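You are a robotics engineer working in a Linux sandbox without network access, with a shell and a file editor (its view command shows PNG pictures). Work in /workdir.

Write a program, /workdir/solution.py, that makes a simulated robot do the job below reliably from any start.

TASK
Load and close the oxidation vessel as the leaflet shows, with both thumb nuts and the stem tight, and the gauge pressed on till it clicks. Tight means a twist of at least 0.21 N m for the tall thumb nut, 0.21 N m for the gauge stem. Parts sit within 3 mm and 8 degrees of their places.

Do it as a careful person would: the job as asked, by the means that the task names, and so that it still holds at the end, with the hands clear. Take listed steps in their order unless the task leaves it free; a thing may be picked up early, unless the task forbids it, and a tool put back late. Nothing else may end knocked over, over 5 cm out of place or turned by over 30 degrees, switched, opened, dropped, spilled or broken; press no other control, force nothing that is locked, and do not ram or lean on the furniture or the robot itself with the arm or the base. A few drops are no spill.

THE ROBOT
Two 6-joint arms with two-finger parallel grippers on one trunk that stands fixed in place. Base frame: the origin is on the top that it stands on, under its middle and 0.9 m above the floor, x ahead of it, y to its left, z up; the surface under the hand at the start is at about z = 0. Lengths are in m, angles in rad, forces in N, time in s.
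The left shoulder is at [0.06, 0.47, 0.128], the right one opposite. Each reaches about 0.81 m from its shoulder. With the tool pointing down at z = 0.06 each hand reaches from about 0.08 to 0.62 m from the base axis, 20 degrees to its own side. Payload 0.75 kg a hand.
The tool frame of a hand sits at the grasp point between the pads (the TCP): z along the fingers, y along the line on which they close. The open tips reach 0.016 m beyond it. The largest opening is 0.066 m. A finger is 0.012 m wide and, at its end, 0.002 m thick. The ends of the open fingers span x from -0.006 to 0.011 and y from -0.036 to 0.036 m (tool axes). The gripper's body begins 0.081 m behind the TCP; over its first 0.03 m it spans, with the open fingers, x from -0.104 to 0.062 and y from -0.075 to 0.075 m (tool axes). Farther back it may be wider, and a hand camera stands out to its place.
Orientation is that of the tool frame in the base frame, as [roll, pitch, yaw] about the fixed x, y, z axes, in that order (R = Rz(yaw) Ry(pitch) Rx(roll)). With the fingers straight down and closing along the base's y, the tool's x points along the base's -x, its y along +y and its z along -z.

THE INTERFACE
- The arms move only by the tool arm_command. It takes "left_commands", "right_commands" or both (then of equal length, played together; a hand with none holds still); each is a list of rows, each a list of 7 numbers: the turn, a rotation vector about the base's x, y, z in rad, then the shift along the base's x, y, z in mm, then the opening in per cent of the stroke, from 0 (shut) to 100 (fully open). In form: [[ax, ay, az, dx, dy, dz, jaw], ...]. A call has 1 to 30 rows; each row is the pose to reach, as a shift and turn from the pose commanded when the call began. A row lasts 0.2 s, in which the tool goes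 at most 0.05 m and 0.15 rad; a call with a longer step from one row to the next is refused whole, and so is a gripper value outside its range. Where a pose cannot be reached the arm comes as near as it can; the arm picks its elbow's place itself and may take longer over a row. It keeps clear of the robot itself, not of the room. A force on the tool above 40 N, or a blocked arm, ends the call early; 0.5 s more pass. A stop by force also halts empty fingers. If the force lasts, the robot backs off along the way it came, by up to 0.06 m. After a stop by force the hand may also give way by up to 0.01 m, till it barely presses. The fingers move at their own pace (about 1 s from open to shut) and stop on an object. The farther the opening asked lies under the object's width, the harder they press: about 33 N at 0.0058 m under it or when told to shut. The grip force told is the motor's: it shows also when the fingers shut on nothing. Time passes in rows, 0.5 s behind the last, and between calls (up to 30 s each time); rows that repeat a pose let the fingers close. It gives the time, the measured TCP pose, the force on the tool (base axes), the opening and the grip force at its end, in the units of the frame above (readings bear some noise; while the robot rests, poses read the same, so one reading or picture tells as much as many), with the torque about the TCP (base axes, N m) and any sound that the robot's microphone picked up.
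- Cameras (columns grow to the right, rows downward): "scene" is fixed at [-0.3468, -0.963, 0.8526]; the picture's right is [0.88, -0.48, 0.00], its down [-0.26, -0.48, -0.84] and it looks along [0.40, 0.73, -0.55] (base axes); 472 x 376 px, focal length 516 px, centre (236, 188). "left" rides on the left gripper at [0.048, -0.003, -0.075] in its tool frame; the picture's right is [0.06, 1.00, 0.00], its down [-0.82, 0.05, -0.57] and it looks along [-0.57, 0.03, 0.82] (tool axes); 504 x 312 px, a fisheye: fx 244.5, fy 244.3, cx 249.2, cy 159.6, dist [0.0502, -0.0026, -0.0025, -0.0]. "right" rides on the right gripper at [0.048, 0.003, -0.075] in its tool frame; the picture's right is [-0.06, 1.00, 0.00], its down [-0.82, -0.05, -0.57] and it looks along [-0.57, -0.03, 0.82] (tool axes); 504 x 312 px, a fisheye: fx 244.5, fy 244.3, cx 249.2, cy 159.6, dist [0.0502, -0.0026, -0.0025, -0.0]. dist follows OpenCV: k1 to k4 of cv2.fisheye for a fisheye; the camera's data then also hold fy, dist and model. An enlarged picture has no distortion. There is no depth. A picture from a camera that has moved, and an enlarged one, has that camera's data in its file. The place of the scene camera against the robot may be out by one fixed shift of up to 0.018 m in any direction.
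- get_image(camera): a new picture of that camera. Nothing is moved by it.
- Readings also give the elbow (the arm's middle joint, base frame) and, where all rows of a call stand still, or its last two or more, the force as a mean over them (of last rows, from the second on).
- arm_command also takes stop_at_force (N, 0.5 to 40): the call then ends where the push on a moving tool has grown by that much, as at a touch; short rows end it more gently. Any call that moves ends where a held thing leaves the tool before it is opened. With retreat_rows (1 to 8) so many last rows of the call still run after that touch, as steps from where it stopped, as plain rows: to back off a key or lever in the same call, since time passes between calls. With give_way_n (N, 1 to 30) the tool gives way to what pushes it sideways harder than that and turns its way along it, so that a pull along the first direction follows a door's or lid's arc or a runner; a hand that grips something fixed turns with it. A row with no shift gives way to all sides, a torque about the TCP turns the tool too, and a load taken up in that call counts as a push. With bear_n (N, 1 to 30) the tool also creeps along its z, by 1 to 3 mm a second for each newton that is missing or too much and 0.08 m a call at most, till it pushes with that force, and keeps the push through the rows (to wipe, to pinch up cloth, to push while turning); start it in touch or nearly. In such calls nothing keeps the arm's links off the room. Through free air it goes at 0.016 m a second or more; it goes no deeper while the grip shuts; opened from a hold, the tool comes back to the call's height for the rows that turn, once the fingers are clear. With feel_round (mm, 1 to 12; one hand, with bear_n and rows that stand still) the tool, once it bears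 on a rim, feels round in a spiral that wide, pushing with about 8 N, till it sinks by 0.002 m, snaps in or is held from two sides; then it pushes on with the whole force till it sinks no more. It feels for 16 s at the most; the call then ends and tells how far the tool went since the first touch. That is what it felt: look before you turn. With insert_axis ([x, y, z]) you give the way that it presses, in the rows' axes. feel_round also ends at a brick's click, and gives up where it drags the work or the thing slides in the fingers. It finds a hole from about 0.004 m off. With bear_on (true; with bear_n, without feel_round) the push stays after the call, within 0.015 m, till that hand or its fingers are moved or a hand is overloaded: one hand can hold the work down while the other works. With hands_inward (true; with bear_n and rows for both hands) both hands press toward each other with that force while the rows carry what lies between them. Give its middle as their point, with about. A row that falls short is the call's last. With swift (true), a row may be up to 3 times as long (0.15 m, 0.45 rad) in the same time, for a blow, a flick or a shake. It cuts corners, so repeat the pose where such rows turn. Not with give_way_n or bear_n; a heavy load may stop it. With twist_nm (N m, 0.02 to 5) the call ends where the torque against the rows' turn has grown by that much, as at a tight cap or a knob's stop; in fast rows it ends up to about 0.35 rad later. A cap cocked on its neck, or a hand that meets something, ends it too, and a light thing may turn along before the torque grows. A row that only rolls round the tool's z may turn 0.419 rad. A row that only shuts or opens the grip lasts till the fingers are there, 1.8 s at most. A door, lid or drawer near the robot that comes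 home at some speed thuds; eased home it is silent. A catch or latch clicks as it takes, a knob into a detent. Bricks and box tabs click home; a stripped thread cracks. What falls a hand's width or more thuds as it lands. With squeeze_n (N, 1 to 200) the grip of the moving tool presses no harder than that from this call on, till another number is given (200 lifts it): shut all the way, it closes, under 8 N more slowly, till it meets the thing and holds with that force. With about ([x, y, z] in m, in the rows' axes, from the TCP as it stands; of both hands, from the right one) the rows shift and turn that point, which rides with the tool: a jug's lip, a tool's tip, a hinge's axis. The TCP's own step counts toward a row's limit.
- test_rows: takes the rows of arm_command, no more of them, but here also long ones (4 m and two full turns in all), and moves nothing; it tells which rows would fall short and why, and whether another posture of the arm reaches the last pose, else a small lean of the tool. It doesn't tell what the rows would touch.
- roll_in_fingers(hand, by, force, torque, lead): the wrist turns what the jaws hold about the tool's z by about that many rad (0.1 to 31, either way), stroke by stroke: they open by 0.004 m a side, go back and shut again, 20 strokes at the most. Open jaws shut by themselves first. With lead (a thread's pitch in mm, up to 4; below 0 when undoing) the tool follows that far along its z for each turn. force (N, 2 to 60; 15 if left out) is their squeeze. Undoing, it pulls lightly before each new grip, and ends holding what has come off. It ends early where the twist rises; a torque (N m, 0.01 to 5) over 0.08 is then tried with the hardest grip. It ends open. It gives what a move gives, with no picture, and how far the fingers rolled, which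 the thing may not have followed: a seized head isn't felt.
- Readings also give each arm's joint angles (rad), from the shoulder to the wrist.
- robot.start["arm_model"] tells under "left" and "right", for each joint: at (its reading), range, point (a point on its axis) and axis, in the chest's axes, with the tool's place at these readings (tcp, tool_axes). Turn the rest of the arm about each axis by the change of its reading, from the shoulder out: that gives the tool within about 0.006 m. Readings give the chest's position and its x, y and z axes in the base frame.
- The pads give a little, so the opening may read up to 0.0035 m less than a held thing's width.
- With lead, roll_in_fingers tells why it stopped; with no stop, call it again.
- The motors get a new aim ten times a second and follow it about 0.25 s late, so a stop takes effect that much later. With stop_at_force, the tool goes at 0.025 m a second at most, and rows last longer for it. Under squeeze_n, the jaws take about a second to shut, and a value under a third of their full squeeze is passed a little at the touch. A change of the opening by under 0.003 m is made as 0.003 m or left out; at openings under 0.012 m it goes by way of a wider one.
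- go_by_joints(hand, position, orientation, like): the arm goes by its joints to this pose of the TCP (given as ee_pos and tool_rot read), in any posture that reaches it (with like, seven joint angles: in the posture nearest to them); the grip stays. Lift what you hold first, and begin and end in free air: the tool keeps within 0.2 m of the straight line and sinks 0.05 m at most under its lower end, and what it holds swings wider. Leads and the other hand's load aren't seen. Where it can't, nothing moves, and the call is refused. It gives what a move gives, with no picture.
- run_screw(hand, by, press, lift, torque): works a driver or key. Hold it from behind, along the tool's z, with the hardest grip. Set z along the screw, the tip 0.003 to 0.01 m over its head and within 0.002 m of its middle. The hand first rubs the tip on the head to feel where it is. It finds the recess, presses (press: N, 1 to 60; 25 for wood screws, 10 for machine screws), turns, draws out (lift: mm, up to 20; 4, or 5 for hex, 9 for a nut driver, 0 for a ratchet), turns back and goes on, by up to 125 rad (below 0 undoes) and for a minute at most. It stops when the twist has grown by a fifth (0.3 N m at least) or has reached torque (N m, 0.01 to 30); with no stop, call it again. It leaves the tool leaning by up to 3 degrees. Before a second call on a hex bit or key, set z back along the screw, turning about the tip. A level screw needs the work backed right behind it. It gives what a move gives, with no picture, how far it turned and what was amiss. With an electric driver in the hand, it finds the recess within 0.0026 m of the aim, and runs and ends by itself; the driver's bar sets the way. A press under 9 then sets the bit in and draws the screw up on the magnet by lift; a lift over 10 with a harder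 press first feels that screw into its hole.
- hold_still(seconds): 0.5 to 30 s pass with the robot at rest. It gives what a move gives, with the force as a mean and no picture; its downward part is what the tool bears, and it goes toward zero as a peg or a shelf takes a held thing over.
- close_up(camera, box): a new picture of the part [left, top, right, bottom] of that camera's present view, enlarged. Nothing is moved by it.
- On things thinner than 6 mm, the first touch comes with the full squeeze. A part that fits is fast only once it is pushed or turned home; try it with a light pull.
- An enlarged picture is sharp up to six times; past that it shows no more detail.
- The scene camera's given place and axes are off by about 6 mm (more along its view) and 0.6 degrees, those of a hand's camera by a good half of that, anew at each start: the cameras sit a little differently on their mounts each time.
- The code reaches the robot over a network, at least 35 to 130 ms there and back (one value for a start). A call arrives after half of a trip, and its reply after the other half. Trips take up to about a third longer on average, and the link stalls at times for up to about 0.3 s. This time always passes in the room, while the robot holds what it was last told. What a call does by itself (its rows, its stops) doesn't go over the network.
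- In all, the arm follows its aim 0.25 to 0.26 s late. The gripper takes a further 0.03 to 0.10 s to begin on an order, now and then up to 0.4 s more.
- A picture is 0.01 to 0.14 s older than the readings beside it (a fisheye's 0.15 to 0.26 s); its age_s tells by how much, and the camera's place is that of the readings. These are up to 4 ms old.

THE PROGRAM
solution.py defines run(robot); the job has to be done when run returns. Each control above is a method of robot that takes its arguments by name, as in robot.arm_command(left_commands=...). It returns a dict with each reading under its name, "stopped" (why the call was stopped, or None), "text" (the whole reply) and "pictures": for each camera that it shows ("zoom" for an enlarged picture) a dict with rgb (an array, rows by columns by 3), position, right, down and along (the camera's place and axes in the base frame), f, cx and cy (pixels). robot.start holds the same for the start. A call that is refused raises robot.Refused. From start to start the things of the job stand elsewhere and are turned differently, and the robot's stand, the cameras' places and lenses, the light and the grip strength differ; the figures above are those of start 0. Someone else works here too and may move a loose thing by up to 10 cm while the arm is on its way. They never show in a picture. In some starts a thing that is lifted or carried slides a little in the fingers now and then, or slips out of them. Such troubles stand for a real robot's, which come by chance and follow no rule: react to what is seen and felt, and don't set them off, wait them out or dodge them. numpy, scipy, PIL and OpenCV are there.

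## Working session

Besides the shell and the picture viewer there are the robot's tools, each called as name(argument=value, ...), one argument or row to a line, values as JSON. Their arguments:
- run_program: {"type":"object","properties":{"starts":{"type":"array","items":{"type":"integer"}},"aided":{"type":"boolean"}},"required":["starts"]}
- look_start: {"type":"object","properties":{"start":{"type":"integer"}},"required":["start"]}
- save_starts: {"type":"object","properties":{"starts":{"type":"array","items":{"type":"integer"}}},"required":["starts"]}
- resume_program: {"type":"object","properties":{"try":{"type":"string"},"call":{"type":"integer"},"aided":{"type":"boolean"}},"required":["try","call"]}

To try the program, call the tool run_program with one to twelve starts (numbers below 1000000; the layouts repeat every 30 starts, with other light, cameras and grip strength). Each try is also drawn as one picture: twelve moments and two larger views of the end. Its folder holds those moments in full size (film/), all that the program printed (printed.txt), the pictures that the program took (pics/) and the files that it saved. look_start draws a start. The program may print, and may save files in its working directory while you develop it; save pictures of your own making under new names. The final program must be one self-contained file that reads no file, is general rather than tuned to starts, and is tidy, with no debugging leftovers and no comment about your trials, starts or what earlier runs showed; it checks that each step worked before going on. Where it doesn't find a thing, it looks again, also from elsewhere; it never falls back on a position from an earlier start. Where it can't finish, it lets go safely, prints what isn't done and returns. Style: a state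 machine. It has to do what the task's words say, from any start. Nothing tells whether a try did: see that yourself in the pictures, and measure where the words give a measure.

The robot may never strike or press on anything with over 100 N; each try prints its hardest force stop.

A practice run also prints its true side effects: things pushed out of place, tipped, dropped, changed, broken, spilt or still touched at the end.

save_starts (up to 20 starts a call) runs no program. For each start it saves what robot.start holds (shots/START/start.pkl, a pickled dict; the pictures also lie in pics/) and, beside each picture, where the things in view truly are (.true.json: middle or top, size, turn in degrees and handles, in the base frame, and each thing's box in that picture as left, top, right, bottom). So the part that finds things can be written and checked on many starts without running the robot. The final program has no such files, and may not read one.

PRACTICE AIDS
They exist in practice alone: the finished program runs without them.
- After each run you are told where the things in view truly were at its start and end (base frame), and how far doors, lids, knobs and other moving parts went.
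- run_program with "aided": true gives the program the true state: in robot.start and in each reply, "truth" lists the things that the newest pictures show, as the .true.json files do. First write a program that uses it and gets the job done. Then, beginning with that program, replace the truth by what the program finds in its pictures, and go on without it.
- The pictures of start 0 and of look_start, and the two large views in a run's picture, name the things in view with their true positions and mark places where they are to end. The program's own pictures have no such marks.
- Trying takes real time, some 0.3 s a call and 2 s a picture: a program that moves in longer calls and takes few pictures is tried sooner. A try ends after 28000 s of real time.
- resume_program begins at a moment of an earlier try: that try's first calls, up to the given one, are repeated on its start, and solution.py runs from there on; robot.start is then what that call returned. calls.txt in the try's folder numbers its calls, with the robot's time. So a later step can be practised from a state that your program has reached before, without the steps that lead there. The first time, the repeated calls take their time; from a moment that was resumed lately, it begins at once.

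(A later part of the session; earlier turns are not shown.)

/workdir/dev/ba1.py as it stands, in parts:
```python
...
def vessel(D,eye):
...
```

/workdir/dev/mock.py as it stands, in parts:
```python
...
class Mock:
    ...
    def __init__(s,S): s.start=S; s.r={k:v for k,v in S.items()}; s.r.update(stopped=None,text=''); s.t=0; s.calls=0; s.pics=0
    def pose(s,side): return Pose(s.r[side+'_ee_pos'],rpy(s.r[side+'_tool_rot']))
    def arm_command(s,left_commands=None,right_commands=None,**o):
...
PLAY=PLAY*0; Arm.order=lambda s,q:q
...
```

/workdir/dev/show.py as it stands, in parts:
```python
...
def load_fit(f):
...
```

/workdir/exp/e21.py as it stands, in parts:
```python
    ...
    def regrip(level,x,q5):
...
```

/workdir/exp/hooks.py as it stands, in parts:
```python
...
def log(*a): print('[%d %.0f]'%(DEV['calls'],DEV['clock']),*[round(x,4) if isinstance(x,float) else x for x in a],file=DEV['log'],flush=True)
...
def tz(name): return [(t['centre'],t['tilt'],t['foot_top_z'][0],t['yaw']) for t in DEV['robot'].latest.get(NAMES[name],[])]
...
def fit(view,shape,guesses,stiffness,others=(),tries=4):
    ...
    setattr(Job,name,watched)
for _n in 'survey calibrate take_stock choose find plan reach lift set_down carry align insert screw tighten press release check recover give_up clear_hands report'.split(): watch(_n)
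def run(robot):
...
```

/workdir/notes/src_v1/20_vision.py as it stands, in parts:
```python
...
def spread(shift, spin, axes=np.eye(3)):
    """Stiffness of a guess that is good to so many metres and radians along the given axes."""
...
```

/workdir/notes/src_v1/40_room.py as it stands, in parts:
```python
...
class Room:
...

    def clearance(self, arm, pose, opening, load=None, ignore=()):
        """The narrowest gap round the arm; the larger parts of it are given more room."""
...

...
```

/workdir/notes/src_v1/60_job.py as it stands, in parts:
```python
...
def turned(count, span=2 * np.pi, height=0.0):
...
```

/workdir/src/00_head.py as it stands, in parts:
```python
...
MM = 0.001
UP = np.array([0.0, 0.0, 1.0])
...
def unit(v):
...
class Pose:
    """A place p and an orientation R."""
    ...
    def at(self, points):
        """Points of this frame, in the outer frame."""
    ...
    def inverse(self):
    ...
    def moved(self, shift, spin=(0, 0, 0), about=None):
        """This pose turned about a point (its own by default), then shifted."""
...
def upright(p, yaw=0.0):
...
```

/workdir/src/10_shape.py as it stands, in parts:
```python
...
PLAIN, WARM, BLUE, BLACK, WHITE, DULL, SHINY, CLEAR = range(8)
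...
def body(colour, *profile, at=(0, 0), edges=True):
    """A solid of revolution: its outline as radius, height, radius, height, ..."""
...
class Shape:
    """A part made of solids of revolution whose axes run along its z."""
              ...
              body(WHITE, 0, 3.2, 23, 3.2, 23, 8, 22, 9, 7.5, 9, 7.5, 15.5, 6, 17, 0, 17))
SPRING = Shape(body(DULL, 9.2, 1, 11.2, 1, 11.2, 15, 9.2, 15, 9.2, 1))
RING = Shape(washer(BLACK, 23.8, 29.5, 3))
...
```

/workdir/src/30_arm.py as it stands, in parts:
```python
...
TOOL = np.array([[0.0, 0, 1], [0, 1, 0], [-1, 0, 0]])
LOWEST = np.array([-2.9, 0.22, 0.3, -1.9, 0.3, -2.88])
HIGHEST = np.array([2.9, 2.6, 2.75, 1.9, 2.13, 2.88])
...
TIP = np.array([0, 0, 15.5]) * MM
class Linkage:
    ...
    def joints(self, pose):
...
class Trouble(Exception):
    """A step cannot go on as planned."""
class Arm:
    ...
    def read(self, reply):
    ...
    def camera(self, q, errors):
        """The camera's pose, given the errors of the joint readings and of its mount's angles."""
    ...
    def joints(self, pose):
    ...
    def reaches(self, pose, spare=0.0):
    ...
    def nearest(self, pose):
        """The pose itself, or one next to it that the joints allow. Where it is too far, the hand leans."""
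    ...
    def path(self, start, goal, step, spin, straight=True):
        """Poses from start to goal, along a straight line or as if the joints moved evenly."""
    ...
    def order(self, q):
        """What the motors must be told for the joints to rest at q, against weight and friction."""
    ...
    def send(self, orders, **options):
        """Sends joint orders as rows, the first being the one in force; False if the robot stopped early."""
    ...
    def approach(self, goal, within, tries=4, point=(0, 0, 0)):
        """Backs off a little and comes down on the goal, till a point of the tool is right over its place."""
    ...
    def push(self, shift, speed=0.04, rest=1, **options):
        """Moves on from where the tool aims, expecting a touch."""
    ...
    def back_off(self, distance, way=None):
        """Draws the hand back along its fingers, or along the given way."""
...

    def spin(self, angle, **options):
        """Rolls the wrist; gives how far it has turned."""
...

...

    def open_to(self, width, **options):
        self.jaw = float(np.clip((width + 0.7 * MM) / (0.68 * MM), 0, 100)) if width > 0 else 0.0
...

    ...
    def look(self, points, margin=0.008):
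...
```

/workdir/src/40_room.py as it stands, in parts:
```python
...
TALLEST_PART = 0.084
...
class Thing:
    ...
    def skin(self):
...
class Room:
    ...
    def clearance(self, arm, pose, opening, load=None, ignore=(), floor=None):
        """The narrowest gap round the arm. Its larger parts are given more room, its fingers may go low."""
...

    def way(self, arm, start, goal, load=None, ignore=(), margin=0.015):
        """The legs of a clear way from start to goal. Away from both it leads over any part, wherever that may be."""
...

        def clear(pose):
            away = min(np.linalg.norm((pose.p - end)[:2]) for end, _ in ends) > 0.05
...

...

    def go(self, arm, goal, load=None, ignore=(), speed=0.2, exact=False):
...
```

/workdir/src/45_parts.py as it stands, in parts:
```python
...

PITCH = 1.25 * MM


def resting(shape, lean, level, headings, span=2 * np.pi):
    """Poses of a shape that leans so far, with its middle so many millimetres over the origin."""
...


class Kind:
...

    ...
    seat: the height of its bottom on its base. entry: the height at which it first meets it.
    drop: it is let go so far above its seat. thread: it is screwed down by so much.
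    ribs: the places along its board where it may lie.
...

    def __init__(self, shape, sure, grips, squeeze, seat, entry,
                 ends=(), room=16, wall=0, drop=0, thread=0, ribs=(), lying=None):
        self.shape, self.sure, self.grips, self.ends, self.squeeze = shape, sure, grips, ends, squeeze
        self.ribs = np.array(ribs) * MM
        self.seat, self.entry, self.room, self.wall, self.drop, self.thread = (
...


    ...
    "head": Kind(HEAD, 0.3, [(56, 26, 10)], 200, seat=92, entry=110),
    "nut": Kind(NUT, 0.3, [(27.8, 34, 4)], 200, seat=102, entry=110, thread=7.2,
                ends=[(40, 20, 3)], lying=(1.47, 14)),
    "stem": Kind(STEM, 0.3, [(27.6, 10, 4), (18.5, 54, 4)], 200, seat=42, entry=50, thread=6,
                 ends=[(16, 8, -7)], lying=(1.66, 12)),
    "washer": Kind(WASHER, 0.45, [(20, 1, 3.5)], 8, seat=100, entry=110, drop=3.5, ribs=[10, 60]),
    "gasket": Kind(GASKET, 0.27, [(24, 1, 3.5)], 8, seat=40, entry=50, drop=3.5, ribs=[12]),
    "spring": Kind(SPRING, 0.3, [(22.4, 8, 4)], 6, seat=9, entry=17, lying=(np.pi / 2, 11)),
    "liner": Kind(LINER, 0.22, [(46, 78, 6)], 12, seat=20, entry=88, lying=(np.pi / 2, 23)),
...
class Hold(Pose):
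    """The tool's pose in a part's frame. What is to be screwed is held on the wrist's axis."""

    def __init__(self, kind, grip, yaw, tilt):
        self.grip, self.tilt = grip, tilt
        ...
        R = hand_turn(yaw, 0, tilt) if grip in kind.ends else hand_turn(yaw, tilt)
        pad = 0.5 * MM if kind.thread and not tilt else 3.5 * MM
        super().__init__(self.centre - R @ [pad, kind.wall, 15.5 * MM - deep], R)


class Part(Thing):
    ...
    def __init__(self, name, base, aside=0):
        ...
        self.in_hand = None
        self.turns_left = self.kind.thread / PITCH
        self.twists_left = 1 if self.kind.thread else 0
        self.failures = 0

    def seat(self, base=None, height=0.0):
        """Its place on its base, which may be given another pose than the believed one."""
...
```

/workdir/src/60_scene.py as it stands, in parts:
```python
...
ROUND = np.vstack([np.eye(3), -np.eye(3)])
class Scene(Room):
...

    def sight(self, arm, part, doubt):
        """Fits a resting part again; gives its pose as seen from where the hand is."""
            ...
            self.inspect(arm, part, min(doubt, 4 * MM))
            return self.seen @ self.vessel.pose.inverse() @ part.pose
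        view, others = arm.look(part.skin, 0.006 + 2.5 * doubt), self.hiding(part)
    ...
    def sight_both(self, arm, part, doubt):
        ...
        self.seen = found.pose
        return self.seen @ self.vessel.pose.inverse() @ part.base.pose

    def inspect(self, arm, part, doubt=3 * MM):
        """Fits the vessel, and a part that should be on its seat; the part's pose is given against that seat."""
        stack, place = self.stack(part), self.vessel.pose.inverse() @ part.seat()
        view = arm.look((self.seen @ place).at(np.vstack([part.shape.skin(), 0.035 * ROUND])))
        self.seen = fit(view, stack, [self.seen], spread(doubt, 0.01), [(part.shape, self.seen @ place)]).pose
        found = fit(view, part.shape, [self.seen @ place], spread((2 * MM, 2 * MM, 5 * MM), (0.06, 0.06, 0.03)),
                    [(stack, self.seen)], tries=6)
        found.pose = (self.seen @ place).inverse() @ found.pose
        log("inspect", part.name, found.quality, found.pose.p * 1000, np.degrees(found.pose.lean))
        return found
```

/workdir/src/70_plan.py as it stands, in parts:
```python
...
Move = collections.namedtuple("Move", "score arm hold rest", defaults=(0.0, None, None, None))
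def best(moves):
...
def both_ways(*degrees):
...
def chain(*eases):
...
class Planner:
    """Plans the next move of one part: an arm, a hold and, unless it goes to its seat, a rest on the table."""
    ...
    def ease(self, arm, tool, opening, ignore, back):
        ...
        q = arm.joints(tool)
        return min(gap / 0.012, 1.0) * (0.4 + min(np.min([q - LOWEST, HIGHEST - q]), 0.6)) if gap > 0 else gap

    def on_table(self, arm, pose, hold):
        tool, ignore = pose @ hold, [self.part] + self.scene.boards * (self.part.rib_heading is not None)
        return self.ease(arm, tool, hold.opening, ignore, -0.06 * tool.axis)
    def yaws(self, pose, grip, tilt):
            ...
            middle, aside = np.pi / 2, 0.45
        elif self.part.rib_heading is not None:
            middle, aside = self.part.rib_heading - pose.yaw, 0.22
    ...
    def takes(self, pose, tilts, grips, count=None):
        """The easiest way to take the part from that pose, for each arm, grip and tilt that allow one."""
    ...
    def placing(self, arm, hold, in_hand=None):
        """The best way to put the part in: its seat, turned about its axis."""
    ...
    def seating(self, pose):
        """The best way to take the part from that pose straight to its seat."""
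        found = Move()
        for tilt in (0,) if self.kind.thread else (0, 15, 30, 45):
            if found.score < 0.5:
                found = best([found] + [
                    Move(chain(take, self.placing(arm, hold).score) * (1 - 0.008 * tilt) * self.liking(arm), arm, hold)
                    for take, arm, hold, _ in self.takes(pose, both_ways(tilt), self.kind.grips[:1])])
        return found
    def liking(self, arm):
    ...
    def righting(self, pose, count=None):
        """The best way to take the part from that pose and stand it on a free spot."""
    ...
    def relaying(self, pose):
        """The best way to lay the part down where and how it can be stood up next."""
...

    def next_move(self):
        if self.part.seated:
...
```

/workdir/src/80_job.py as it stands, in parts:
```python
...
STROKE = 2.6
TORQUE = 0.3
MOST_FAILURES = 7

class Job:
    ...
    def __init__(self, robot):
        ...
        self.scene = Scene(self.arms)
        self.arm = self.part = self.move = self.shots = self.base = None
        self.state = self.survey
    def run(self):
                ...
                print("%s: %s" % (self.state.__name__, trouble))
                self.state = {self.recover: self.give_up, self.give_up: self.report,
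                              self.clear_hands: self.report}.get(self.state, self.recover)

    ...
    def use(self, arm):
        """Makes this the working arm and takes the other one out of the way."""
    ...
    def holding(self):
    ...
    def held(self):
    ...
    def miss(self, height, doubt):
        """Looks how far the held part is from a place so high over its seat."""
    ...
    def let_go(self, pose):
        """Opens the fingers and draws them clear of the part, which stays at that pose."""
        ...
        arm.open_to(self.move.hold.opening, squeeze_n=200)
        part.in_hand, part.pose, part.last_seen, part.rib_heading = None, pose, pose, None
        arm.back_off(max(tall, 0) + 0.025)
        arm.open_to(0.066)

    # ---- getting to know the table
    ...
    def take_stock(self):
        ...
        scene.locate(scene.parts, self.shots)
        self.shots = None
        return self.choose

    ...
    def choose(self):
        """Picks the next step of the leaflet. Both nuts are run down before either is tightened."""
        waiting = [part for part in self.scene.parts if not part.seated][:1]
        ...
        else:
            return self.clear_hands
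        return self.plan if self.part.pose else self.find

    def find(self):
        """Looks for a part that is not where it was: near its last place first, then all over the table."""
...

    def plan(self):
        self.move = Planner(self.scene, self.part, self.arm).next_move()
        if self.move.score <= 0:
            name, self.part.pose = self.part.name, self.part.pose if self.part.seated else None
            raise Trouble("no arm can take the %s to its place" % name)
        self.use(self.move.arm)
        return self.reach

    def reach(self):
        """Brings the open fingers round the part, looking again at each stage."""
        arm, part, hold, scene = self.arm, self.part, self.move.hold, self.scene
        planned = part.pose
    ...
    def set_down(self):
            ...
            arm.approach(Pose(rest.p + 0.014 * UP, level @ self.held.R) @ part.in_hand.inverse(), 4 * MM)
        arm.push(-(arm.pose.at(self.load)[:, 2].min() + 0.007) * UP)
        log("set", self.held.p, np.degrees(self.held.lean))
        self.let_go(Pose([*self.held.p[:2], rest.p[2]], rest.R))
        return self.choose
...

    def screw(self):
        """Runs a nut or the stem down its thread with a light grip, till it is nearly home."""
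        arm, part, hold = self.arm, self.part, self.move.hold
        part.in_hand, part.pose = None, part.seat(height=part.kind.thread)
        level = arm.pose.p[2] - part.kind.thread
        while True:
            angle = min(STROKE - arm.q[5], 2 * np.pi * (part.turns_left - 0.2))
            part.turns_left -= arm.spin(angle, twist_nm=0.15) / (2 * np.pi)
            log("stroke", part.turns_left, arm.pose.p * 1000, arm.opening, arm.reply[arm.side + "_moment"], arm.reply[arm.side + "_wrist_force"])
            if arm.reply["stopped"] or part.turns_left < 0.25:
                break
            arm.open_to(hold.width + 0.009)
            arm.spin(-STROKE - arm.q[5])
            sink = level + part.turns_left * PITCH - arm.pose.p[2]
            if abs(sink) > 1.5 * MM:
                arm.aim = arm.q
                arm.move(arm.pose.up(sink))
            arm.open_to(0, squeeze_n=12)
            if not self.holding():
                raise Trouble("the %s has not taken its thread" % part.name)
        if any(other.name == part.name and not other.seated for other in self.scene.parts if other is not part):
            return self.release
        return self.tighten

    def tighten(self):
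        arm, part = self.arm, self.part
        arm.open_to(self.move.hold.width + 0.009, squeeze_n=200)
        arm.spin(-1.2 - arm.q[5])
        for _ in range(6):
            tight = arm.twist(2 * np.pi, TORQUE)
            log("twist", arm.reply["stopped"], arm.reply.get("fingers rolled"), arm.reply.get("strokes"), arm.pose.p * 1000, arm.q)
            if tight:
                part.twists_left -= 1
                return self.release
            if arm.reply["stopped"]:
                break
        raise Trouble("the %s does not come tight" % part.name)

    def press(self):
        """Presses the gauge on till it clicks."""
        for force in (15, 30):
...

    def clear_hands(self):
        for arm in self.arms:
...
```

View /workdir/view/m.png

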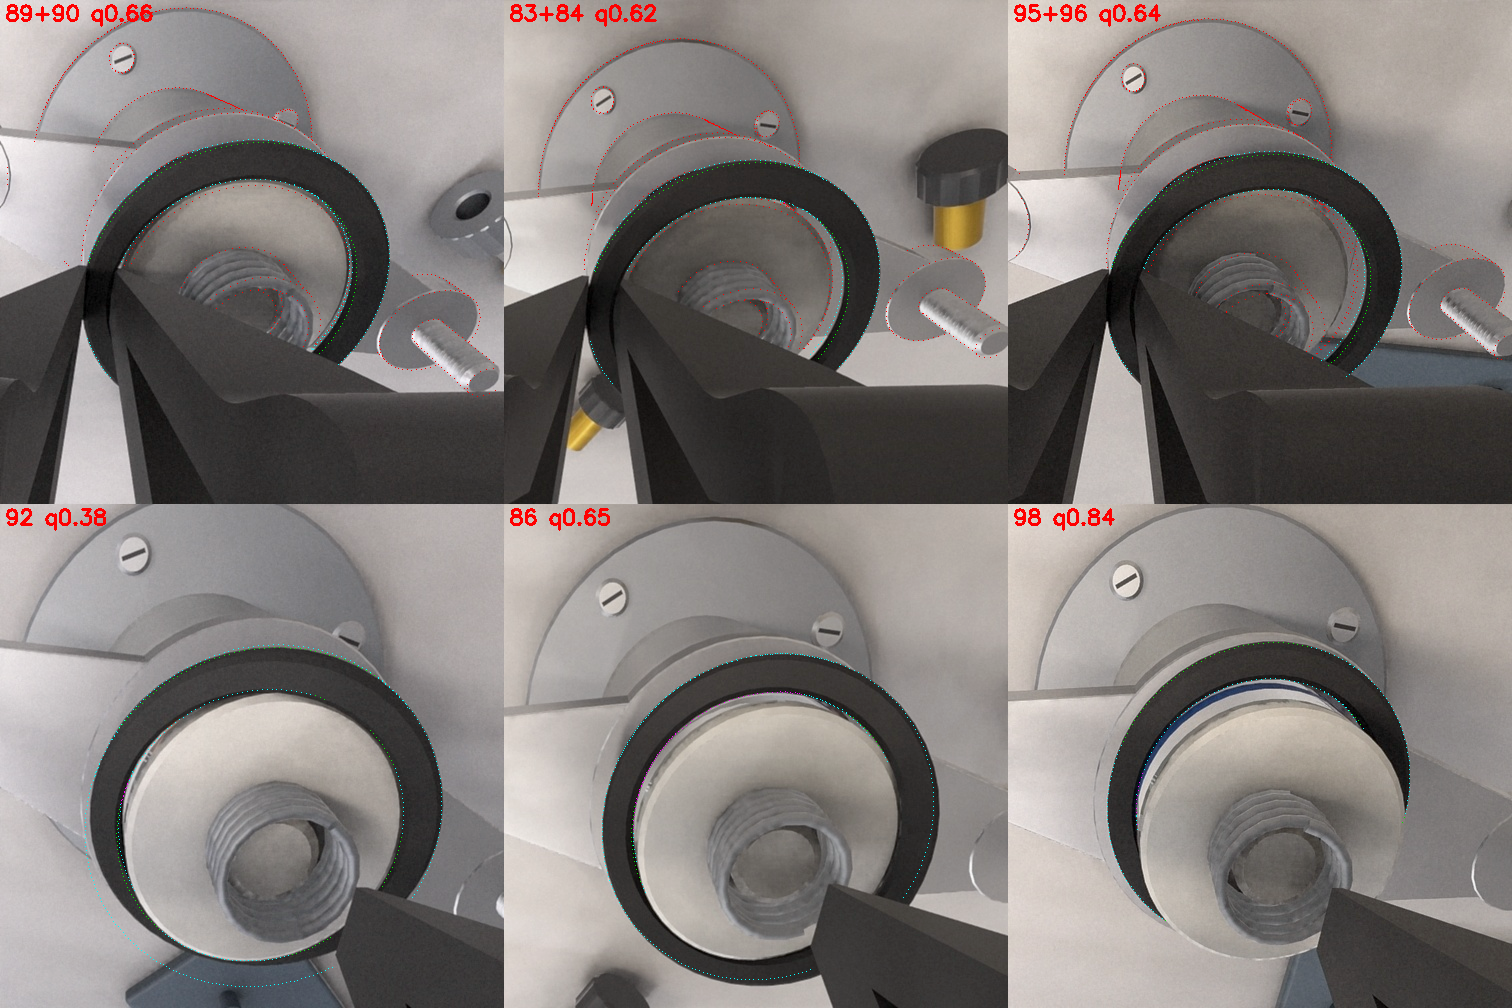

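```bash
cd /workdir; grep -h heard runs/029_start48/log.txt runs/028_start48/log.txt | head -3; cat > /tmp/sp.py <<'E'
import sys; sys.argv=['x']
__name__='m'
exec(open('/workdir/dev/show.py').read())
D=[load_fit(f) for f in sorted(glob.glob('/workdir/runs/027*/fits/*SPRING*'))]
D=[d for d in D if d['state']=='reach']
D=D[:9]+D[24:]
print(len(D))
for R,r,z0,z1 in [(11.2,9.2,1,15),(10.8,8.9,1,15),(10.8,9.0,1.5,14.5),(10.8,9.0,2,14),(10.6,8.9,1.5,14.5),(10.6,8.7,1.5,14.5),(10.6,8.9,1,15),(10.6,8.9,2,14),(10.5,8.6,1,15)]:
    S=Shape(body(DULL,r,z0,R,z0,R,z1,r,z1,r,z0)); o=[]
    for d in D:
        g=upright([*d['P'].p[:2],-.002]); f=fit(d['view'],S,[g],spread((.003,.003,.004),.012))
        o.append((f.quality,f.pose.p[2]*1000,np.linalg.norm(d['view'].camera.p-f.pose.p)))
    o=np.array(o); far=o[:,2]>.135
    print(R,r,z0,z1,'q %.3f z near %.1f+-%.1f far %.1f+-%.1f'%(o[:,0].mean(),o[~far,1].mean(),o[~far,1].std(),o[far,1].mean(),o[far,1].std()))
E
python3 /tmp/sp.py; grep -h -E "f[0-9]+_(COVER|LINER|COIL|HEAD|NUT|STEM)" runs/027_start*/log.txt | awk '{print $3, $0}' | grep -E "p \[.* +-?[0-9]\.[0-9 ]?\] d" | sed -E 's/^f[0-9]+_([A-Z]+).*p \[.* (-?[0-9]\.[0-9 ]?)\] d.*/\1 \2/' | awk '{s[$1]+=$2;n[$1]++}END{for(k in s)print k,s[k]/n[k],n[k]}'
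```

```text
30
11.2 9.2 1 15 q 0.515 z near -6.8+-2.2 far -6.5+-1.3
10.8 8.9 1 15 q 0.510 z near -3.4+-2.1 far -3.2+-1.2
10.8 9.0 1.5 14.5 q 0.526 z near -3.4+-1.8 far -2.8+-1.0
10.8 9.0 2 14 q 0.517 z near -3.9+-2.4 far -3.2+-1.1
10.6 8.9 1.5 14.5 q 0.523 z near -2.2+-2.3 far -1.0+-1.5
10.6 8.7 1.5 14.5 q 0.519 z near -2.3+-3.1 far -1.0+-2.0
10.6 8.9 1 15 q 0.514 z near -2.5+-2.8 far -1.3+-1.7
10.6 8.9 2 14 q 0.511 z near -2.6+-2.4 far -2.3+-1.7
10.5 8.6 1 15 q 0.492 z near -2.4+-3.6 far -1.9+-3.0
NUT 3.59286 28
LINER -2.275 12
COVER -0.9 12
HEAD -0.484615 13
COIL -2.025 12
STEM -0.733333 3
```

```bash
cd /workdir; cp -r src /tmp/src_027; python3 - <<'E'
import re
def sub(f,a,b):
    s=open('src/'+f).read(); assert s.count(a)==1,(f,a,s.count(a)); open('src/'+f,'w').write(s.replace(a,b))
sub('10_shape.py','body(DULL, 9.2, 1, 11.2, 1, 11.2, 15, 9.2, 15, 9.2, 1)','body(DULL, 8.9, 1.5, 10.6, 1.5, 10.6, 14.5, 8.9, 14.5, 8.9, 1.5)')
# arm
sub('30_arm.py','LOWEST = np.array([-2.9, 0.22, 0.3, -1.9, 0.3, -2.88])','LOWEST = np.array([-2.9, 0.22, 0.38, -1.9, 0.3, -2.88])')
s=open('src/30_arm.py').read()
a=s.index('    def spin('); b=s.index('    def open_to(')
s=s[:a]+'''    def spin(self, angle, step=0.4, **options):
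        """Rolls the wrist; gives how far it has turned."""
        start, axis = self.q[5], self.links.pose(self.order(self.aim)).axis
        rows = [[*(axis * part).tolist(), 0, 0, 0, self.jaw] for part in np.linspace(0, angle, 2 + int(abs(angle) / step))]
        self.read(self.robot.arm_command(**{self.side + "_commands": rows[1:]}, **options))
        self.aim, self.slack[5] = np.r_[self.aim[:5], self.q[5]], np.sign(angle)
        return self.q[5] - start

    @property
    def twist(self):
        """The torque with which the fingers turn a thing, the wrist's own friction included."""
        return -self.pose.axis @ self.reply[self.side + "_moment"]

    def bear(self, force, rows):
        """Presses straight down with a force; gives the sounds that were heard."""
        self.send([self.aim] * (1 + rows), bear_n=force, insert_axis=[0, 0, -1])
        self.aim = self.q
        return self.reply.get("heard") or ""

'''+s[b:]
open('src/30_arm.py','w').write(s)
# parts
sub('45_parts.py','''PITCH = 1.25 * MM


def resting''','''def resting''')
sub('45_parts.py','''thread: it is screwed down by so much.''','''thread: it is screwed down by so much, in so many turns.''')
sub('45_parts.py','''drop=0, thread=0, ribs=(), lying=None):
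        self.shape, self.sure, self.grips, self.ends, self.squeeze = shape, sure, grips, ends, squeeze
        self.ribs = np.array(ribs) * MM''','''drop=0, thread=0, turns=0, ribs=(), lying=None):
        self.shape, self.sure, self.grips, self.ends, self.squeeze = shape, sure, grips, ends, squeeze
        self.ribs, self.turns = np.array(ribs) * MM, turns''')
sub('45_parts.py','entry=110, thread=7.2,','entry=110, thread=7.3, turns=5.85,')
sub('45_parts.py','entry=50, thread=6,','entry=50, thread=6, turns=4,')
sub('45_parts.py','[(22.4, 8, 4)], 6,','[(22.4, 9, 4)], 6,')
sub('45_parts.py','''    def __init__(self, kind, grip, yaw, tilt):''','''    def __init__(self, kind, grip, yaw, tilt, firm=False):''')
sub('45_parts.py','''    """The tool's pose in a part's frame. What is to be screwed is held on the wrist's axis."""''','''    """The tool's pose in a part's frame. What is to be spun is held on the wrist's axis, all else mid-pad."""''')
sub('45_parts.py','pad = 0.5 * MM if kind.thread and not tilt else 3.5 * MM','pad = 1 * MM if kind.thread and not tilt and not firm else 3.5 * MM')
sub('45_parts.py','''        self.turns_left = self.kind.thread / PITCH
        self.twists_left = 1 if self.kind.thread else 0
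        self.failures = 0
''','''        self.turns_left = 0.0
        self.twists_left = 2 if self.kind.thread else 0
        self.failures = self.rests = 0
''')
# plan
sub('70_plan.py','''        return min(gap / 0.012, 1.0) * (0.4 + min(np.min([q - LOWEST, HIGHEST - q]), 0.6)) if gap > 0 else gap''',
'''        free = 0.4 + min(np.min([q - LOWEST, HIGHEST - q]), 0.6)
        return min(gap / 0.012, 1.0) * free * min(q[2] / 0.7, 1.0) if gap > 0 else gap''')
sub('70_plan.py','''        for tilt in (0,) if self.kind.thread else (0, 15, 30, 45):
            if found.score < 0.5:
                found = best([found] + [
                    Move(chain(take, self.placing(arm, hold).score) * (1 - 0.008 * tilt) * self.liking(arm), arm, hold)
                    for take, arm, hold, _ in self.takes(pose, both_ways(tilt), self.kind.grips[:1])])''',
'''        for tilt in np.radians([0] if self.kind.thread else [0, -15, 15, -30, -45]):
            if found.score < 0.5:
                found = best([found] + [
                    Move(chain(take, self.placing(arm, hold).score) * (1 - 0.45 * abs(tilt)) * self.liking(arm), arm, hold)
                    for take, arm, hold, _ in self.takes(pose, [tilt], self.kind.grips[:1])])''')
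sub('70_plan.py','''        """The best way to take the part from that pose straight to its seat."""''','''        """The best way to take the part from that pose straight to its seat; the camera must see past it."""''')
s=open('src/70_plan.py').read()
a=s.index('    def next_move(')
s=s[:a]+'''    def regrip(self):
        """The best way to take hold of the part on its seat."""
        grip, moves = self.kind.grips[0], []
        for arm in self.scene.arms:
            score, _, _, seat = self.placing(arm, Hold(self.kind, grip, 0, 0))
            if score > 0:
                moves.append(Move(score * self.liking(arm), arm, Hold(self.kind, grip, seat.yaw - self.part.pose.yaw, 0, True)))
        return best(moves)

    def next_move(self):
        if self.part.seated:
            return self.regrip()
        move = self.seating(self.part.pose)
        if move.score <= 0.3 * (self.part.rests == 0):
            other = self.righting(self.part.pose)
            if other.score < 0.4 and self.kind.lying:
                other = best([other, self.relaying(self.part.pose)])
            move = other if 0.6 * other.score > move.score else move
        return move
'''
open('src/70_plan.py','w').write(s)
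E
cat dev/mock.py
```

```text
# whole state machine with ideal kinematics and stubbed vision: finds Python errors and planning dead ends
exec(open('/workdir/dev/sv.py').read())
import traceback
class Mock:
    class Refused(Exception): pass
    def __init__(s,S): s.start=S; s.r={k:v for k,v in S.items()}; s.r.update(stopped=None,text=''); s.t=0; s.calls=0; s.pics=0
    def pose(s,side): return Pose(s.r[side+'_ee_pos'],rpy(s.r[side+'_tool_rot']))
    def arm_command(s,left_commands=None,right_commands=None,**o):
        side='left' if left_commands else 'right'; rows=np.array(left_commands or right_commands); assert 1<=len(rows)<=30,len(rows)
        prev=np.zeros(7); P=s.pose(side)
        for row in rows:
            d=turn_vector(turn(row[:3])@turn(prev[:3]).T); roll=np.linalg.norm(np.cross(d,P.axis))<.01 and not row[3:6].any()
            assert np.linalg.norm(row[3:6]-prev[3:6])<=50 and np.linalg.norm(d)<=(.419 if roll else .15),(row,prev); prev=row
        P=P.moved(rows[-1,3:6]*MM,rows[-1,:3]); s.t+=.65+.2*len(rows); s.calls+=1
        s.r=dict(s.r,stopped=None,text='click'); s.r[side+'_ee_pos']=P.p; s.r[side+'_tool_rot']=Rotation.from_matrix(P.R).as_euler('xyz')
        s.r[side+'_grip_width']=rows[-1,6]*.00066 if rows[-1,6] else s.job.move.hold.width
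        return s.r
    def roll_in_fingers(s,hand,**k): s.t+=20; s.r[hand+'_grip_width']=.04; return dict(s.r,stopped='the twist at the wrist rose to the torque asked for')
    def close_up(s,camera,box):
        a=s.job.arms[camera=='right']; C=s.pose(camera)@a.told_mount; s.pics+=1; s.t+=.3
        return dict(pictures=dict(zoom=dict(rgb=np.zeros((504,504,3),np.uint8),position=C.p,right=C.R[:,0],down=C.R[:,1],along=C.R[:,2],f=600,cx=252,cy=252)))
def fit(view,shape,guesses,*a,**k): return Fit(guesses[0],.8,300)
PLAY=PLAY*0; Arm.order=lambda s,q:q
for k in (range(int(sys.argv[1]),30,int(sys.argv[2])) if len(sys.argv)==3 else map(int,sys.argv[2:])):
    sc=load_found(k); t0=time.time(); r=Mock(pickle.load(open(calfile(k),'rb'))[1]); job=r.job=Job(r)
    S=job.scene; S.leaflet=sc.leaflet; S.vessel.pose=upright(sc.vessel.pose.p,np.pi/2)
    for a,b in zip(S.parts+S.boards,sc.parts+sc.boards): a.pose=a.last_seen=b.pose; a.rib_heading=getattr(b,'rib_heading',None)
    S.parts[5].pose=upright(S.parts[5].pose.p,np.radians(sc.truth[NAMES['head']][0]['yaw']))
    S.locate=lambda parts,*a,**k:[setattr(p,'pose',p.last_seen) for p in parts]
    job.state=job.choose; print('==',k,end=' ')
    try: job.run()
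    except Exception: traceback.print_exc(limit=-3,file=sys.stdout)
    print('   sim %.0f s, %d moves, %d pics, cpu %.0f'%(r.t,r.calls,r.pics,time.time()-t0),flush=True)
```

```bash
cd /workdir; python3 - <<'E'
def sub(f,a,b):
    s=open('src/'+f).read(); assert s.count(a)==1,(f,a,s.count(a)); open('src/'+f,'w').write(s.replace(a,b))
def between(f,a,b,new):
    s=open('src/'+f).read(); i=s.index(a); j=s.index(b,i) if b else len(s); open('src/'+f,'w').write(s[:i]+new+s[j:])
J='80_job.py'
sub(J,'''TORQUE = 0.3
MOST_FAILURES = 7''','''TIGHT = 0.21
WRIST_FRICTION = 0.06
MOST_FAILURES = 9''')
sub(J,'self.arm = self.part = self.move = self.shots = self.base = None','self.arm = self.part = self.move = self.shots = self.base = self.failed = None')
sub(J,'''                self.state = {self.recover: self.give_up, self.give_up: self.report,
                              self.clear_hands: self.report}.get(self.state, self.recover)''',
'''                self.failed = self.state
                self.state = {self.recover: self.give_up, self.give_up: self.clear_hands,
                              self.clear_hands: self.report}.get(self.state, self.recover)''')
sub(J,'''        part.in_hand, part.pose, part.last_seen, part.rib_heading = None, pose, pose, None
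        arm.back_off(max(tall, 0) + 0.025)
        arm.open_to(0.066)
''','''        part.in_hand, part.pose, part.last_seen = None, pose, pose
        arm.back_off(max(tall, 0) + 0.025)
        arm.open_to(0.066)

    def stroke(self, angle, squeeze, step, **options):
        """Turns the part on its thread by up to that angle. At the wrist's end the fingers go back for a new grip."""
        arm, part = self.arm, self.part
        if arm.q[5] > STROKE - 0.1:
            arm.open_to(self.move.hold.width + 0.009)
            arm.spin(-STROKE - arm.q[5])
            arm.push(-STROKE / np.pi * part.kind.thread / part.kind.turns * UP, rest=0)
            arm.open_to(0, squeeze_n=squeeze)
        part.turns_left -= arm.spin(min(angle, STROKE - arm.q[5], 29 * step), step, **options) / (2 * np.pi)
        log("stroke", part.turns_left, arm.twist, arm.pose.p * 1000, arm.opening, arm.reply[arm.side + "_wrist_force"], [t[3] for t in tz(part.name)])
        if not self.holding():
            raise Trouble("the fingers have lost the %s" % part.name)
''')
sub(J,'''        self.shots = None
        return self.choose''','''        self.shots, scene.seen = None, scene.vessel.pose
        return self.choose''')
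sub(J,'''        """Picks the next step of the leaflet. Both nuts are run down before either is tightened."""''','''        """Picks the next step of the leaflet. Both nuts are run down first, and then tightened by turns."""''')
sub(J,'''            return self.clear_hands
        return self.plan if self.part.pose else self.find''','''            return self.clear_hands
        if self.part.failures + self.part.rests / 2 > MOST_FAILURES:
            return self.give_up
        return self.plan if self.part.pose else self.find''')
between(J,'    def plan(self):','    def reach(self):','''    def plan(self):
        part = self.part
        move = Planner(self.scene, part, self.arm).next_move()
        if move.score <= 0:
            part.pose = part.pose if part.seated else None
            raise Trouble("no arm can take the %s to its place" % part.name)
        self.move, self.scene.seen = move, self.scene.vessel.pose
        self.use(move.arm)
        return self.reach

''')
sub(J,'''        arm.push(-(arm.pose.at(self.load)[:, 2].min() + 0.007) * UP)
        log("set", self.held.p, np.degrees(self.held.lean))
''','''        arm.push((rest.at(part.shape.skin())[:, 2].min() - arm.pose.at(self.load)[:, 2].min() - 0.007) * UP)
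        log("set", self.held.p, np.degrees(self.held.lean))
        part.rests += 1
''')
between(J,'    def screw(self):','    def clear_hands(self):','''    def screw(self):
        """Runs a nut or the stem down its thread with a light grip, till it is nearly home."""
        part = self.part
        part.in_hand, part.pose, part.seated, part.turns_left = None, part.seat(), True, part.kind.turns
        while part.turns_left > 0.15:
            self.stroke(2 * np.pi * (part.turns_left - 0.1), 12, 0.4, twist_nm=0.15)
            if self.arm.reply["stopped"]:
                break
        return self.release

    def tighten(self):
        """Turns on in small steps with the hardest grip, till the twist has stayed high for three of them."""
        arm, part, twists = self.arm, self.part, [0.0] * 3
        arm.open_to(0, squeeze_n=200)
        while np.mean(twists[-3:]) < TIGHT + WRIST_FRICTION + 0.02 or min(twists[-3:]) < TIGHT:
            if part.turns_left < -1.5:
                part.seated, part.pose = False, part.seat(height=part.kind.thread)
                raise Trouble("the %s does not come tight" % part.name)
            self.stroke(max(0.15, 2 * np.pi * (part.turns_left - 0.15)), 200, 0.08)
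            twists.append(arm.twist)
        if part.turns_left > 0.8:
            raise Trouble("the %s is tight before it is home" % part.name)
        part.twists_left -= 1
        return self.release

    def press(self):
        """Presses the gauge on till it clicks."""
        for force in (10, 20, 30):
            heard = self.arm.bear(force, 12)
            log("PRESS", force, heard, self.arm.reply[self.arm.side + "_wrist_force"], self.miss(0, 2 * MM) * 1000, tz("gauge"))
            if "click" in heard:
                return self.release
        raise Trouble("the gauge does not click")

    def release(self):
        self.let_go(self.part.seat())
        return self.check

    def check(self):
        """Looks whether the part sits where it belongs."""
        part = self.part
        found = self.scene.inspect(self.arm, part)
        off = found.pose
        part.seated = (found.quality > 0.2 and np.linalg.norm(off.p[:2]) < 4 * MM and off.lean < 0.13
                       and off.p[2] < 4.5 * MM + part.kind.thread)
        part.pose = part.seat() if part.seated else part.seat() @ off if found.quality > 0.3 else None
        if part.seated:
            return self.choose
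        if part.name == "ring" and part.pose and part.failures < 3:
            part.failures += 1
            return self.tamp
        raise Trouble("the %s is not on its seat" % part.name)

    def tamp(self):
        """Pushes the seal ring home with both finger tips, one of them on its high side."""
        arm, part, scene = self.arm, self.part, self.scene
        heading = np.arctan2(-part.pose.axis[0], part.pose.axis[1])
        holds = [Pose(0.03 * UP - R @ (TIP + [3.5 * MM, 0, 0]), R) for R in map(hand_turn, (heading, heading + np.pi))]
        hold = min(holds, key=lambda hold: abs(arm.joints(hold.moved(part.seat().p))[5]))
        arm.open_to(0.051)
        scene.go(arm, hold.moved(part.seat().p), ignore=[part], exact=True)
        for doubt in (4 * MM, 2 * MM):
            scene.inspect(arm, part, doubt)
            arm.approach(hold.moved(scene.as_seen(part.seat()).p), 0.7 * MM)
        arm.push(-0.028 * UP)
        arm.back_off(0.05)
        arm.open_to(0.066)
        return self.check

    # ---- endings

    def recover(self):
        """Gets the hand out of trouble. A part that keeps failing as it is held is put back and taken anew."""
        arm, part = self.arm, self.part
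        if part is None or part.failures > MOST_FAILURES + 2:
            return self.give_up
        part.failures += 1
        if part.in_hand and self.holding():
            arm.back_off(0.03, UP)
            if part.failures % 3 == 0 or part.failures > MOST_FAILURES:
                self.move = self.move._replace(rest=part.last_seen)
            return self.set_down if self.move.rest else self.carry
        if part.in_hand:
            part.last_seen, part.in_hand = self.held, None
        if self.failed in (self.find, self.plan, self.check):
            return self.choose
        arm.open_to(self.move.hold.opening, squeeze_n=200)
        if arm.pose.p[2] < 0.25:
            arm.back_off(0.05)
        arm.open_to(0.066)
        over_seat = np.linalg.norm((arm.pose.at(TIP) - part.seat().p)[:2]) < 0.04
        return self.check if over_seat and (part.seated or not part.pose) else self.choose

    def give_up(self):
        """Lowers what the hand still holds till it rests, and lets go."""
        if self.part and self.part.in_hand and self.holding():
            self.arm.push(-self.arm.pose.at(self.load)[:, 2].min() * UP, stop_at_force=10)
            self.let_go(self.held)
        return self.clear_hands

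''')
S='60_scene.py'
sub(S,'''    def sight(self, arm, part, doubt):''','''    def as_seen(self, pose):
        """A place on the vessel, by the latest sight of the vessel."""
        return self.seen @ self.vessel.pose.inverse() @ pose

    def sight(self, arm, part, doubt):''')
sub(S,'return self.seen @ self.vessel.pose.inverse() @ part.pose','return self.as_seen(part.pose)')
sub(S,'return self.seen @ self.vessel.pose.inverse() @ part.base.pose','return self.as_seen(part.base.pose)')
between(S,'    def inspect(',None,'''    def inspect(self, arm, part, doubt=3 * MM):
        """Fits the vessel, and a part that should be on its seat; the part's pose is given against that seat."""
        stack, seat = self.stack(part), self.as_seen(part.seat())
        view = arm.look(seat.at(np.vstack([part.shape.skin(), 0.035 * ROUND])))
        self.seen = fit(view, stack, [self.seen], spread(doubt, 0.01), [(part.shape, seat)]).pose
        seat = self.as_seen(part.seat())
        found = fit(view, part.shape, [seat], spread((2 * MM, 2 * MM, 5 * MM), (0.08, 0.08, 0.03)), [(stack, self.seen)], 6)
        found.pose = seat.inverse() @ found.pose
        log("inspect", part.name, found.quality, found.pose.p * 1000, np.degrees(found.pose.lean))
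        return found
''')
# ribs
sub('45_parts.py','''    def seat(self, base=None''','''    def on_rib(self, pose):
        return self.rib_heading is not None and 0.012 < pose.p[2] < 0.024

    def seat(self, base=None''')
sub('45_parts.py','[(20, 1, 3.5)], 8,','[(20, 1, 3.5), (20, 1, 2.3)], 20,')
sub('45_parts.py','[(24, 1, 3.5)], 8,','[(24, 1, 3.5), (24, 1, 2.3)], 20,')
P='70_plan.py'
sub(P,'(self.part.rib_heading is not None)','self.part.on_rib(pose)')
sub(P,'elif self.part.rib_heading is not None:','elif self.part.on_rib(pose):')
sub(P,'''        found = Move()
        for tilt in np.radians''','''        found, grips = Move(), self.kind.grips[:1] if self.kind.thread or self.part.on_rib(pose) else self.kind.grips[-1:]
        for tilt in np.radians''')
sub(P,'self.takes(pose, [tilt], self.kind.grips[:1])','self.takes(pose, [tilt], grips)')
R='40_room.py'
between(R,'        def clear(pose):','    def go(','''        def clear(pose, margin):
            away = min(np.linalg.norm((pose.p - end)[:2]) for end, _ in ends) > 0.05
            return (self.clearance(arm, pose, arm.opening, load, ignore, TALLEST_PART if away else None)
                    > min(margin, *[gap + 10 * margin * np.linalg.norm(pose.p - end) for end, gap in ends]))

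        ways = [[(start, goal, straight)] for straight in (True, False)]
        for height, pull in itertools.product(np.arange(0.08, 0.44, 0.035), (0, 0.04, 0.1)):
            a, b = (arm.nearest(end.moved(max(height - end.p[2], 0) * UP
                                          + pull * unit((arm.links.shoulder - end.p) * [1, 1, 0])))
                    for end in (start, goal))
            ways.append([(start, a, True), (a, b, False), (b, goal, True)])
        for margin, legs in itertools.product((0.015, 0.005, 0.0), ways):
            poses = [pose for a, b, straight in legs for pose in arm.path(a, b, 0.02, 0.25, straight)]
            if all(arm.reaches(pose, -0.07) for pose in poses) and all(clear(pose, margin) for pose in poses):
                log("way", margin, len(legs), legs[0][1].p[2]) if margin < 0.01 else None
                return [(a, b, straight) for a, b, straight in legs
                        if len(legs) == 1 or not straight or np.linalg.norm(b.p - a.p) > 1e-4]
        raise Trouble("there is no clear way for the %s arm" % arm.side)

''')
sub(R,'load=None, ignore=(), margin=0.015):','load=None, ignore=()):')
s=open('exp/hooks.py').read().replace("press release check recover","press release check tamp recover"); open('exp/hooks.py','w').write(s)
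s=open('dev/mock.py').read()
s=s.replace("s.r=dict(s.r,stopped=None,text='click')","s.r=dict(s.r,stopped=None,heard='click'); s.r[side+'_moment']=[0,0,.35 if s.job.part.turns_left<.05 else .06]")
s=s.replace("PLAY=PLAY*0;","def tz(n): return []\ndef log(*a):\n    if a[0]=='way': print('[way',job.state.__name__,job.part.name,a[1],']',end=' ')\nPLAY=PLAY*0;").replace("job.state=job.choose;","S.seen=S.vessel.pose; job.state=job.choose;")
open('dev/mock.py','w').write(s)
E
export OMP_NUM_THREADS=1 OPENBLAS_NUM_THREADS=1; (python3 dev/mock.py - 9 22 18 > /tmp/m1.txt 2>&1 &  python3 dev/mock.py - 23 17 11 > /tmp/m2.txt 2>&1; wait); cat /tmp/m1.txt /tmp/m2.txt
```

```text
== 9 Traceback (most recent call last):
  File "/workdir/src/70_plan.py", line 7, in best
    return max(moves, key=lambda move: move.score, default=Move())
  File "/workdir/src/70_plan.py", line 57, in <genexpr>
    move = best(Move(merit * self.on_table(arm, pose, hold), arm, hold) for merit, hold in holds)
                             ~~~~~~~~~~~~~^^^^^^^^^^^^^^^^^
  File "/workdir/src/70_plan.py", line 36, in on_table
    tool, ignore = pose @ hold, [self.part] + self.scene.boards * self.part.on_rib(pose)
                                              ~~~~~~~~~~~~~~~~~~^~~~~~~~~~~~~~~~~~~~~~~~
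TypeError: can't multiply sequence by non-int of type 'numpy.bool'
   sim 124 s, 52 moves, 34 pics, cpu 2
== 22 Traceback (most recent call last):
  File "/workdir/src/70_plan.py", line 7, in best
    return max(moves, key=lambda move: move.score, default=Move())
  File "/workdir/src/70_plan.py", line 57, in <genexpr>
    move = best(Move(merit * self.on_table(arm, pose, hold), arm, hold) for merit, hold in holds)
                             ~~~~~~~~~~~~~^^^^^^^^^^^^^^^^^
  File "/workdir/src/70_plan.py", line 36, in on_table
    tool, ignore = pose @ hold, [self.part] + self.scene.boards * self.part.on_rib(pose)
                                              ~~~~~~~~~~~~~~~~~~^~~~~~~~~~~~~~~~~~~~~~~~
TypeError: can't multiply sequence by non-int of type 'numpy.bool'
   sim 142 s, 56 moves, 34 pics, cpu 2
== 18 [way carry liner 0.005 ] Traceback (most recent call last):
  File "/workdir/src/70_plan.py", line 7, in best
    return max(moves, key=lambda move: move.score, default=Move())
  File "/workdir/src/70_plan.py", line 57, in <genexpr>
    move = best(Move(merit * self.on_table(arm, pose, hold), arm, hold) for merit, hold in holds)
                             ~~~~~~~~~~~~~^^^^^^^^^^^^^^^^^
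  File "/workdir/src/70_plan.py", line 36, in on_table
    tool, ignore = pose @ hold, [self.part] + self.scene.boards * self.part.on_rib(pose)
                                              ~~~~~~~~~~~~~~~~~~^~~~~~~~~~~~~~~~~~~~~~~~
TypeError: can't multiply sequence by non-int of type 'numpy.bool'
   sim 134 s, 56 moves, 34 pics, cpu 2
== 23 Traceback (most recent call last):
  File "/workdir/src/70_plan.py", line 7, in best
    return max(moves, key=lambda move: move.score, default=Move())
  File "/workdir/src/70_plan.py", line 57, in <genexpr>
    move = best(Move(merit * self.on_table(arm, pose, hold), arm, hold) for merit, hold in holds)
                             ~~~~~~~~~~~~~^^^^^^^^^^^^^^^^^
  File "/workdir/src/70_plan.py", line 36, in on_table
    tool, ignore = pose @ hold, [self.part] + self.scene.boards * self.part.on_rib(pose)
                                              ~~~~~~~~~~~~~~~~~~^~~~~~~~~~~~~~~~~~~~~~~~
TypeError: can't multiply sequence by non-int of type 'numpy.bool'
   sim 134 s, 55 moves, 34 pics, cpu 1
== 17 Traceback (most recent call last):
  File "/workdir/src/70_plan.py", line 7, in best
    return max(moves, key=lambda move: move.score, default=Move())
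  File "/workdir/src/70_plan.py", line 57, in <genexpr>
    move = best(Move(merit * self.on_table(arm, pose, hold), arm, hold) for merit, hold in holds)
                             ~~~~~~~~~~~~~^^^^^^^^^^^^^^^^^
  File "/workdir/src/70_plan.py", line 36, in on_table
    tool, ignore = pose @ hold, [self.part] + self.scene.boards * self.part.on_rib(pose)
                                              ~~~~~~~~~~~~~~~~~~^~~~~~~~~~~~~~~~~~~~~~~~
TypeError: can't multiply sequence by non-int of type 'numpy.bool'
   sim 138 s, 56 moves, 34 pics, cpu 1
== 11 Traceback (most recent call last):
  File "/workdir/src/70_plan.py", line 7, in best
    return max(moves, key=lambda move: move.score, default=Move())
  File "/workdir/src/70_plan.py", line 57, in <genexpr>
    move = best(Move(merit * self.on_table(arm, pose, hold), arm, hold) for merit, hold in holds)
                             ~~~~~~~~~~~~~^^^^^^^^^^^^^^^^^
  File "/workdir/src/70_plan.py", line 36, in on_table
    tool, ignore = pose @ hold, [self.part] + self.scene.boards * self.part.on_rib(pose)
                                              ~~~~~~~~~~~~~~~~~~^~~~~~~~~~~~~~~~~~~~~~~~
TypeError: can't multiply sequence by non-int of type 'numpy.bool'
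   sim 120 s, 53 moves, 34 pics, cpu 1
```

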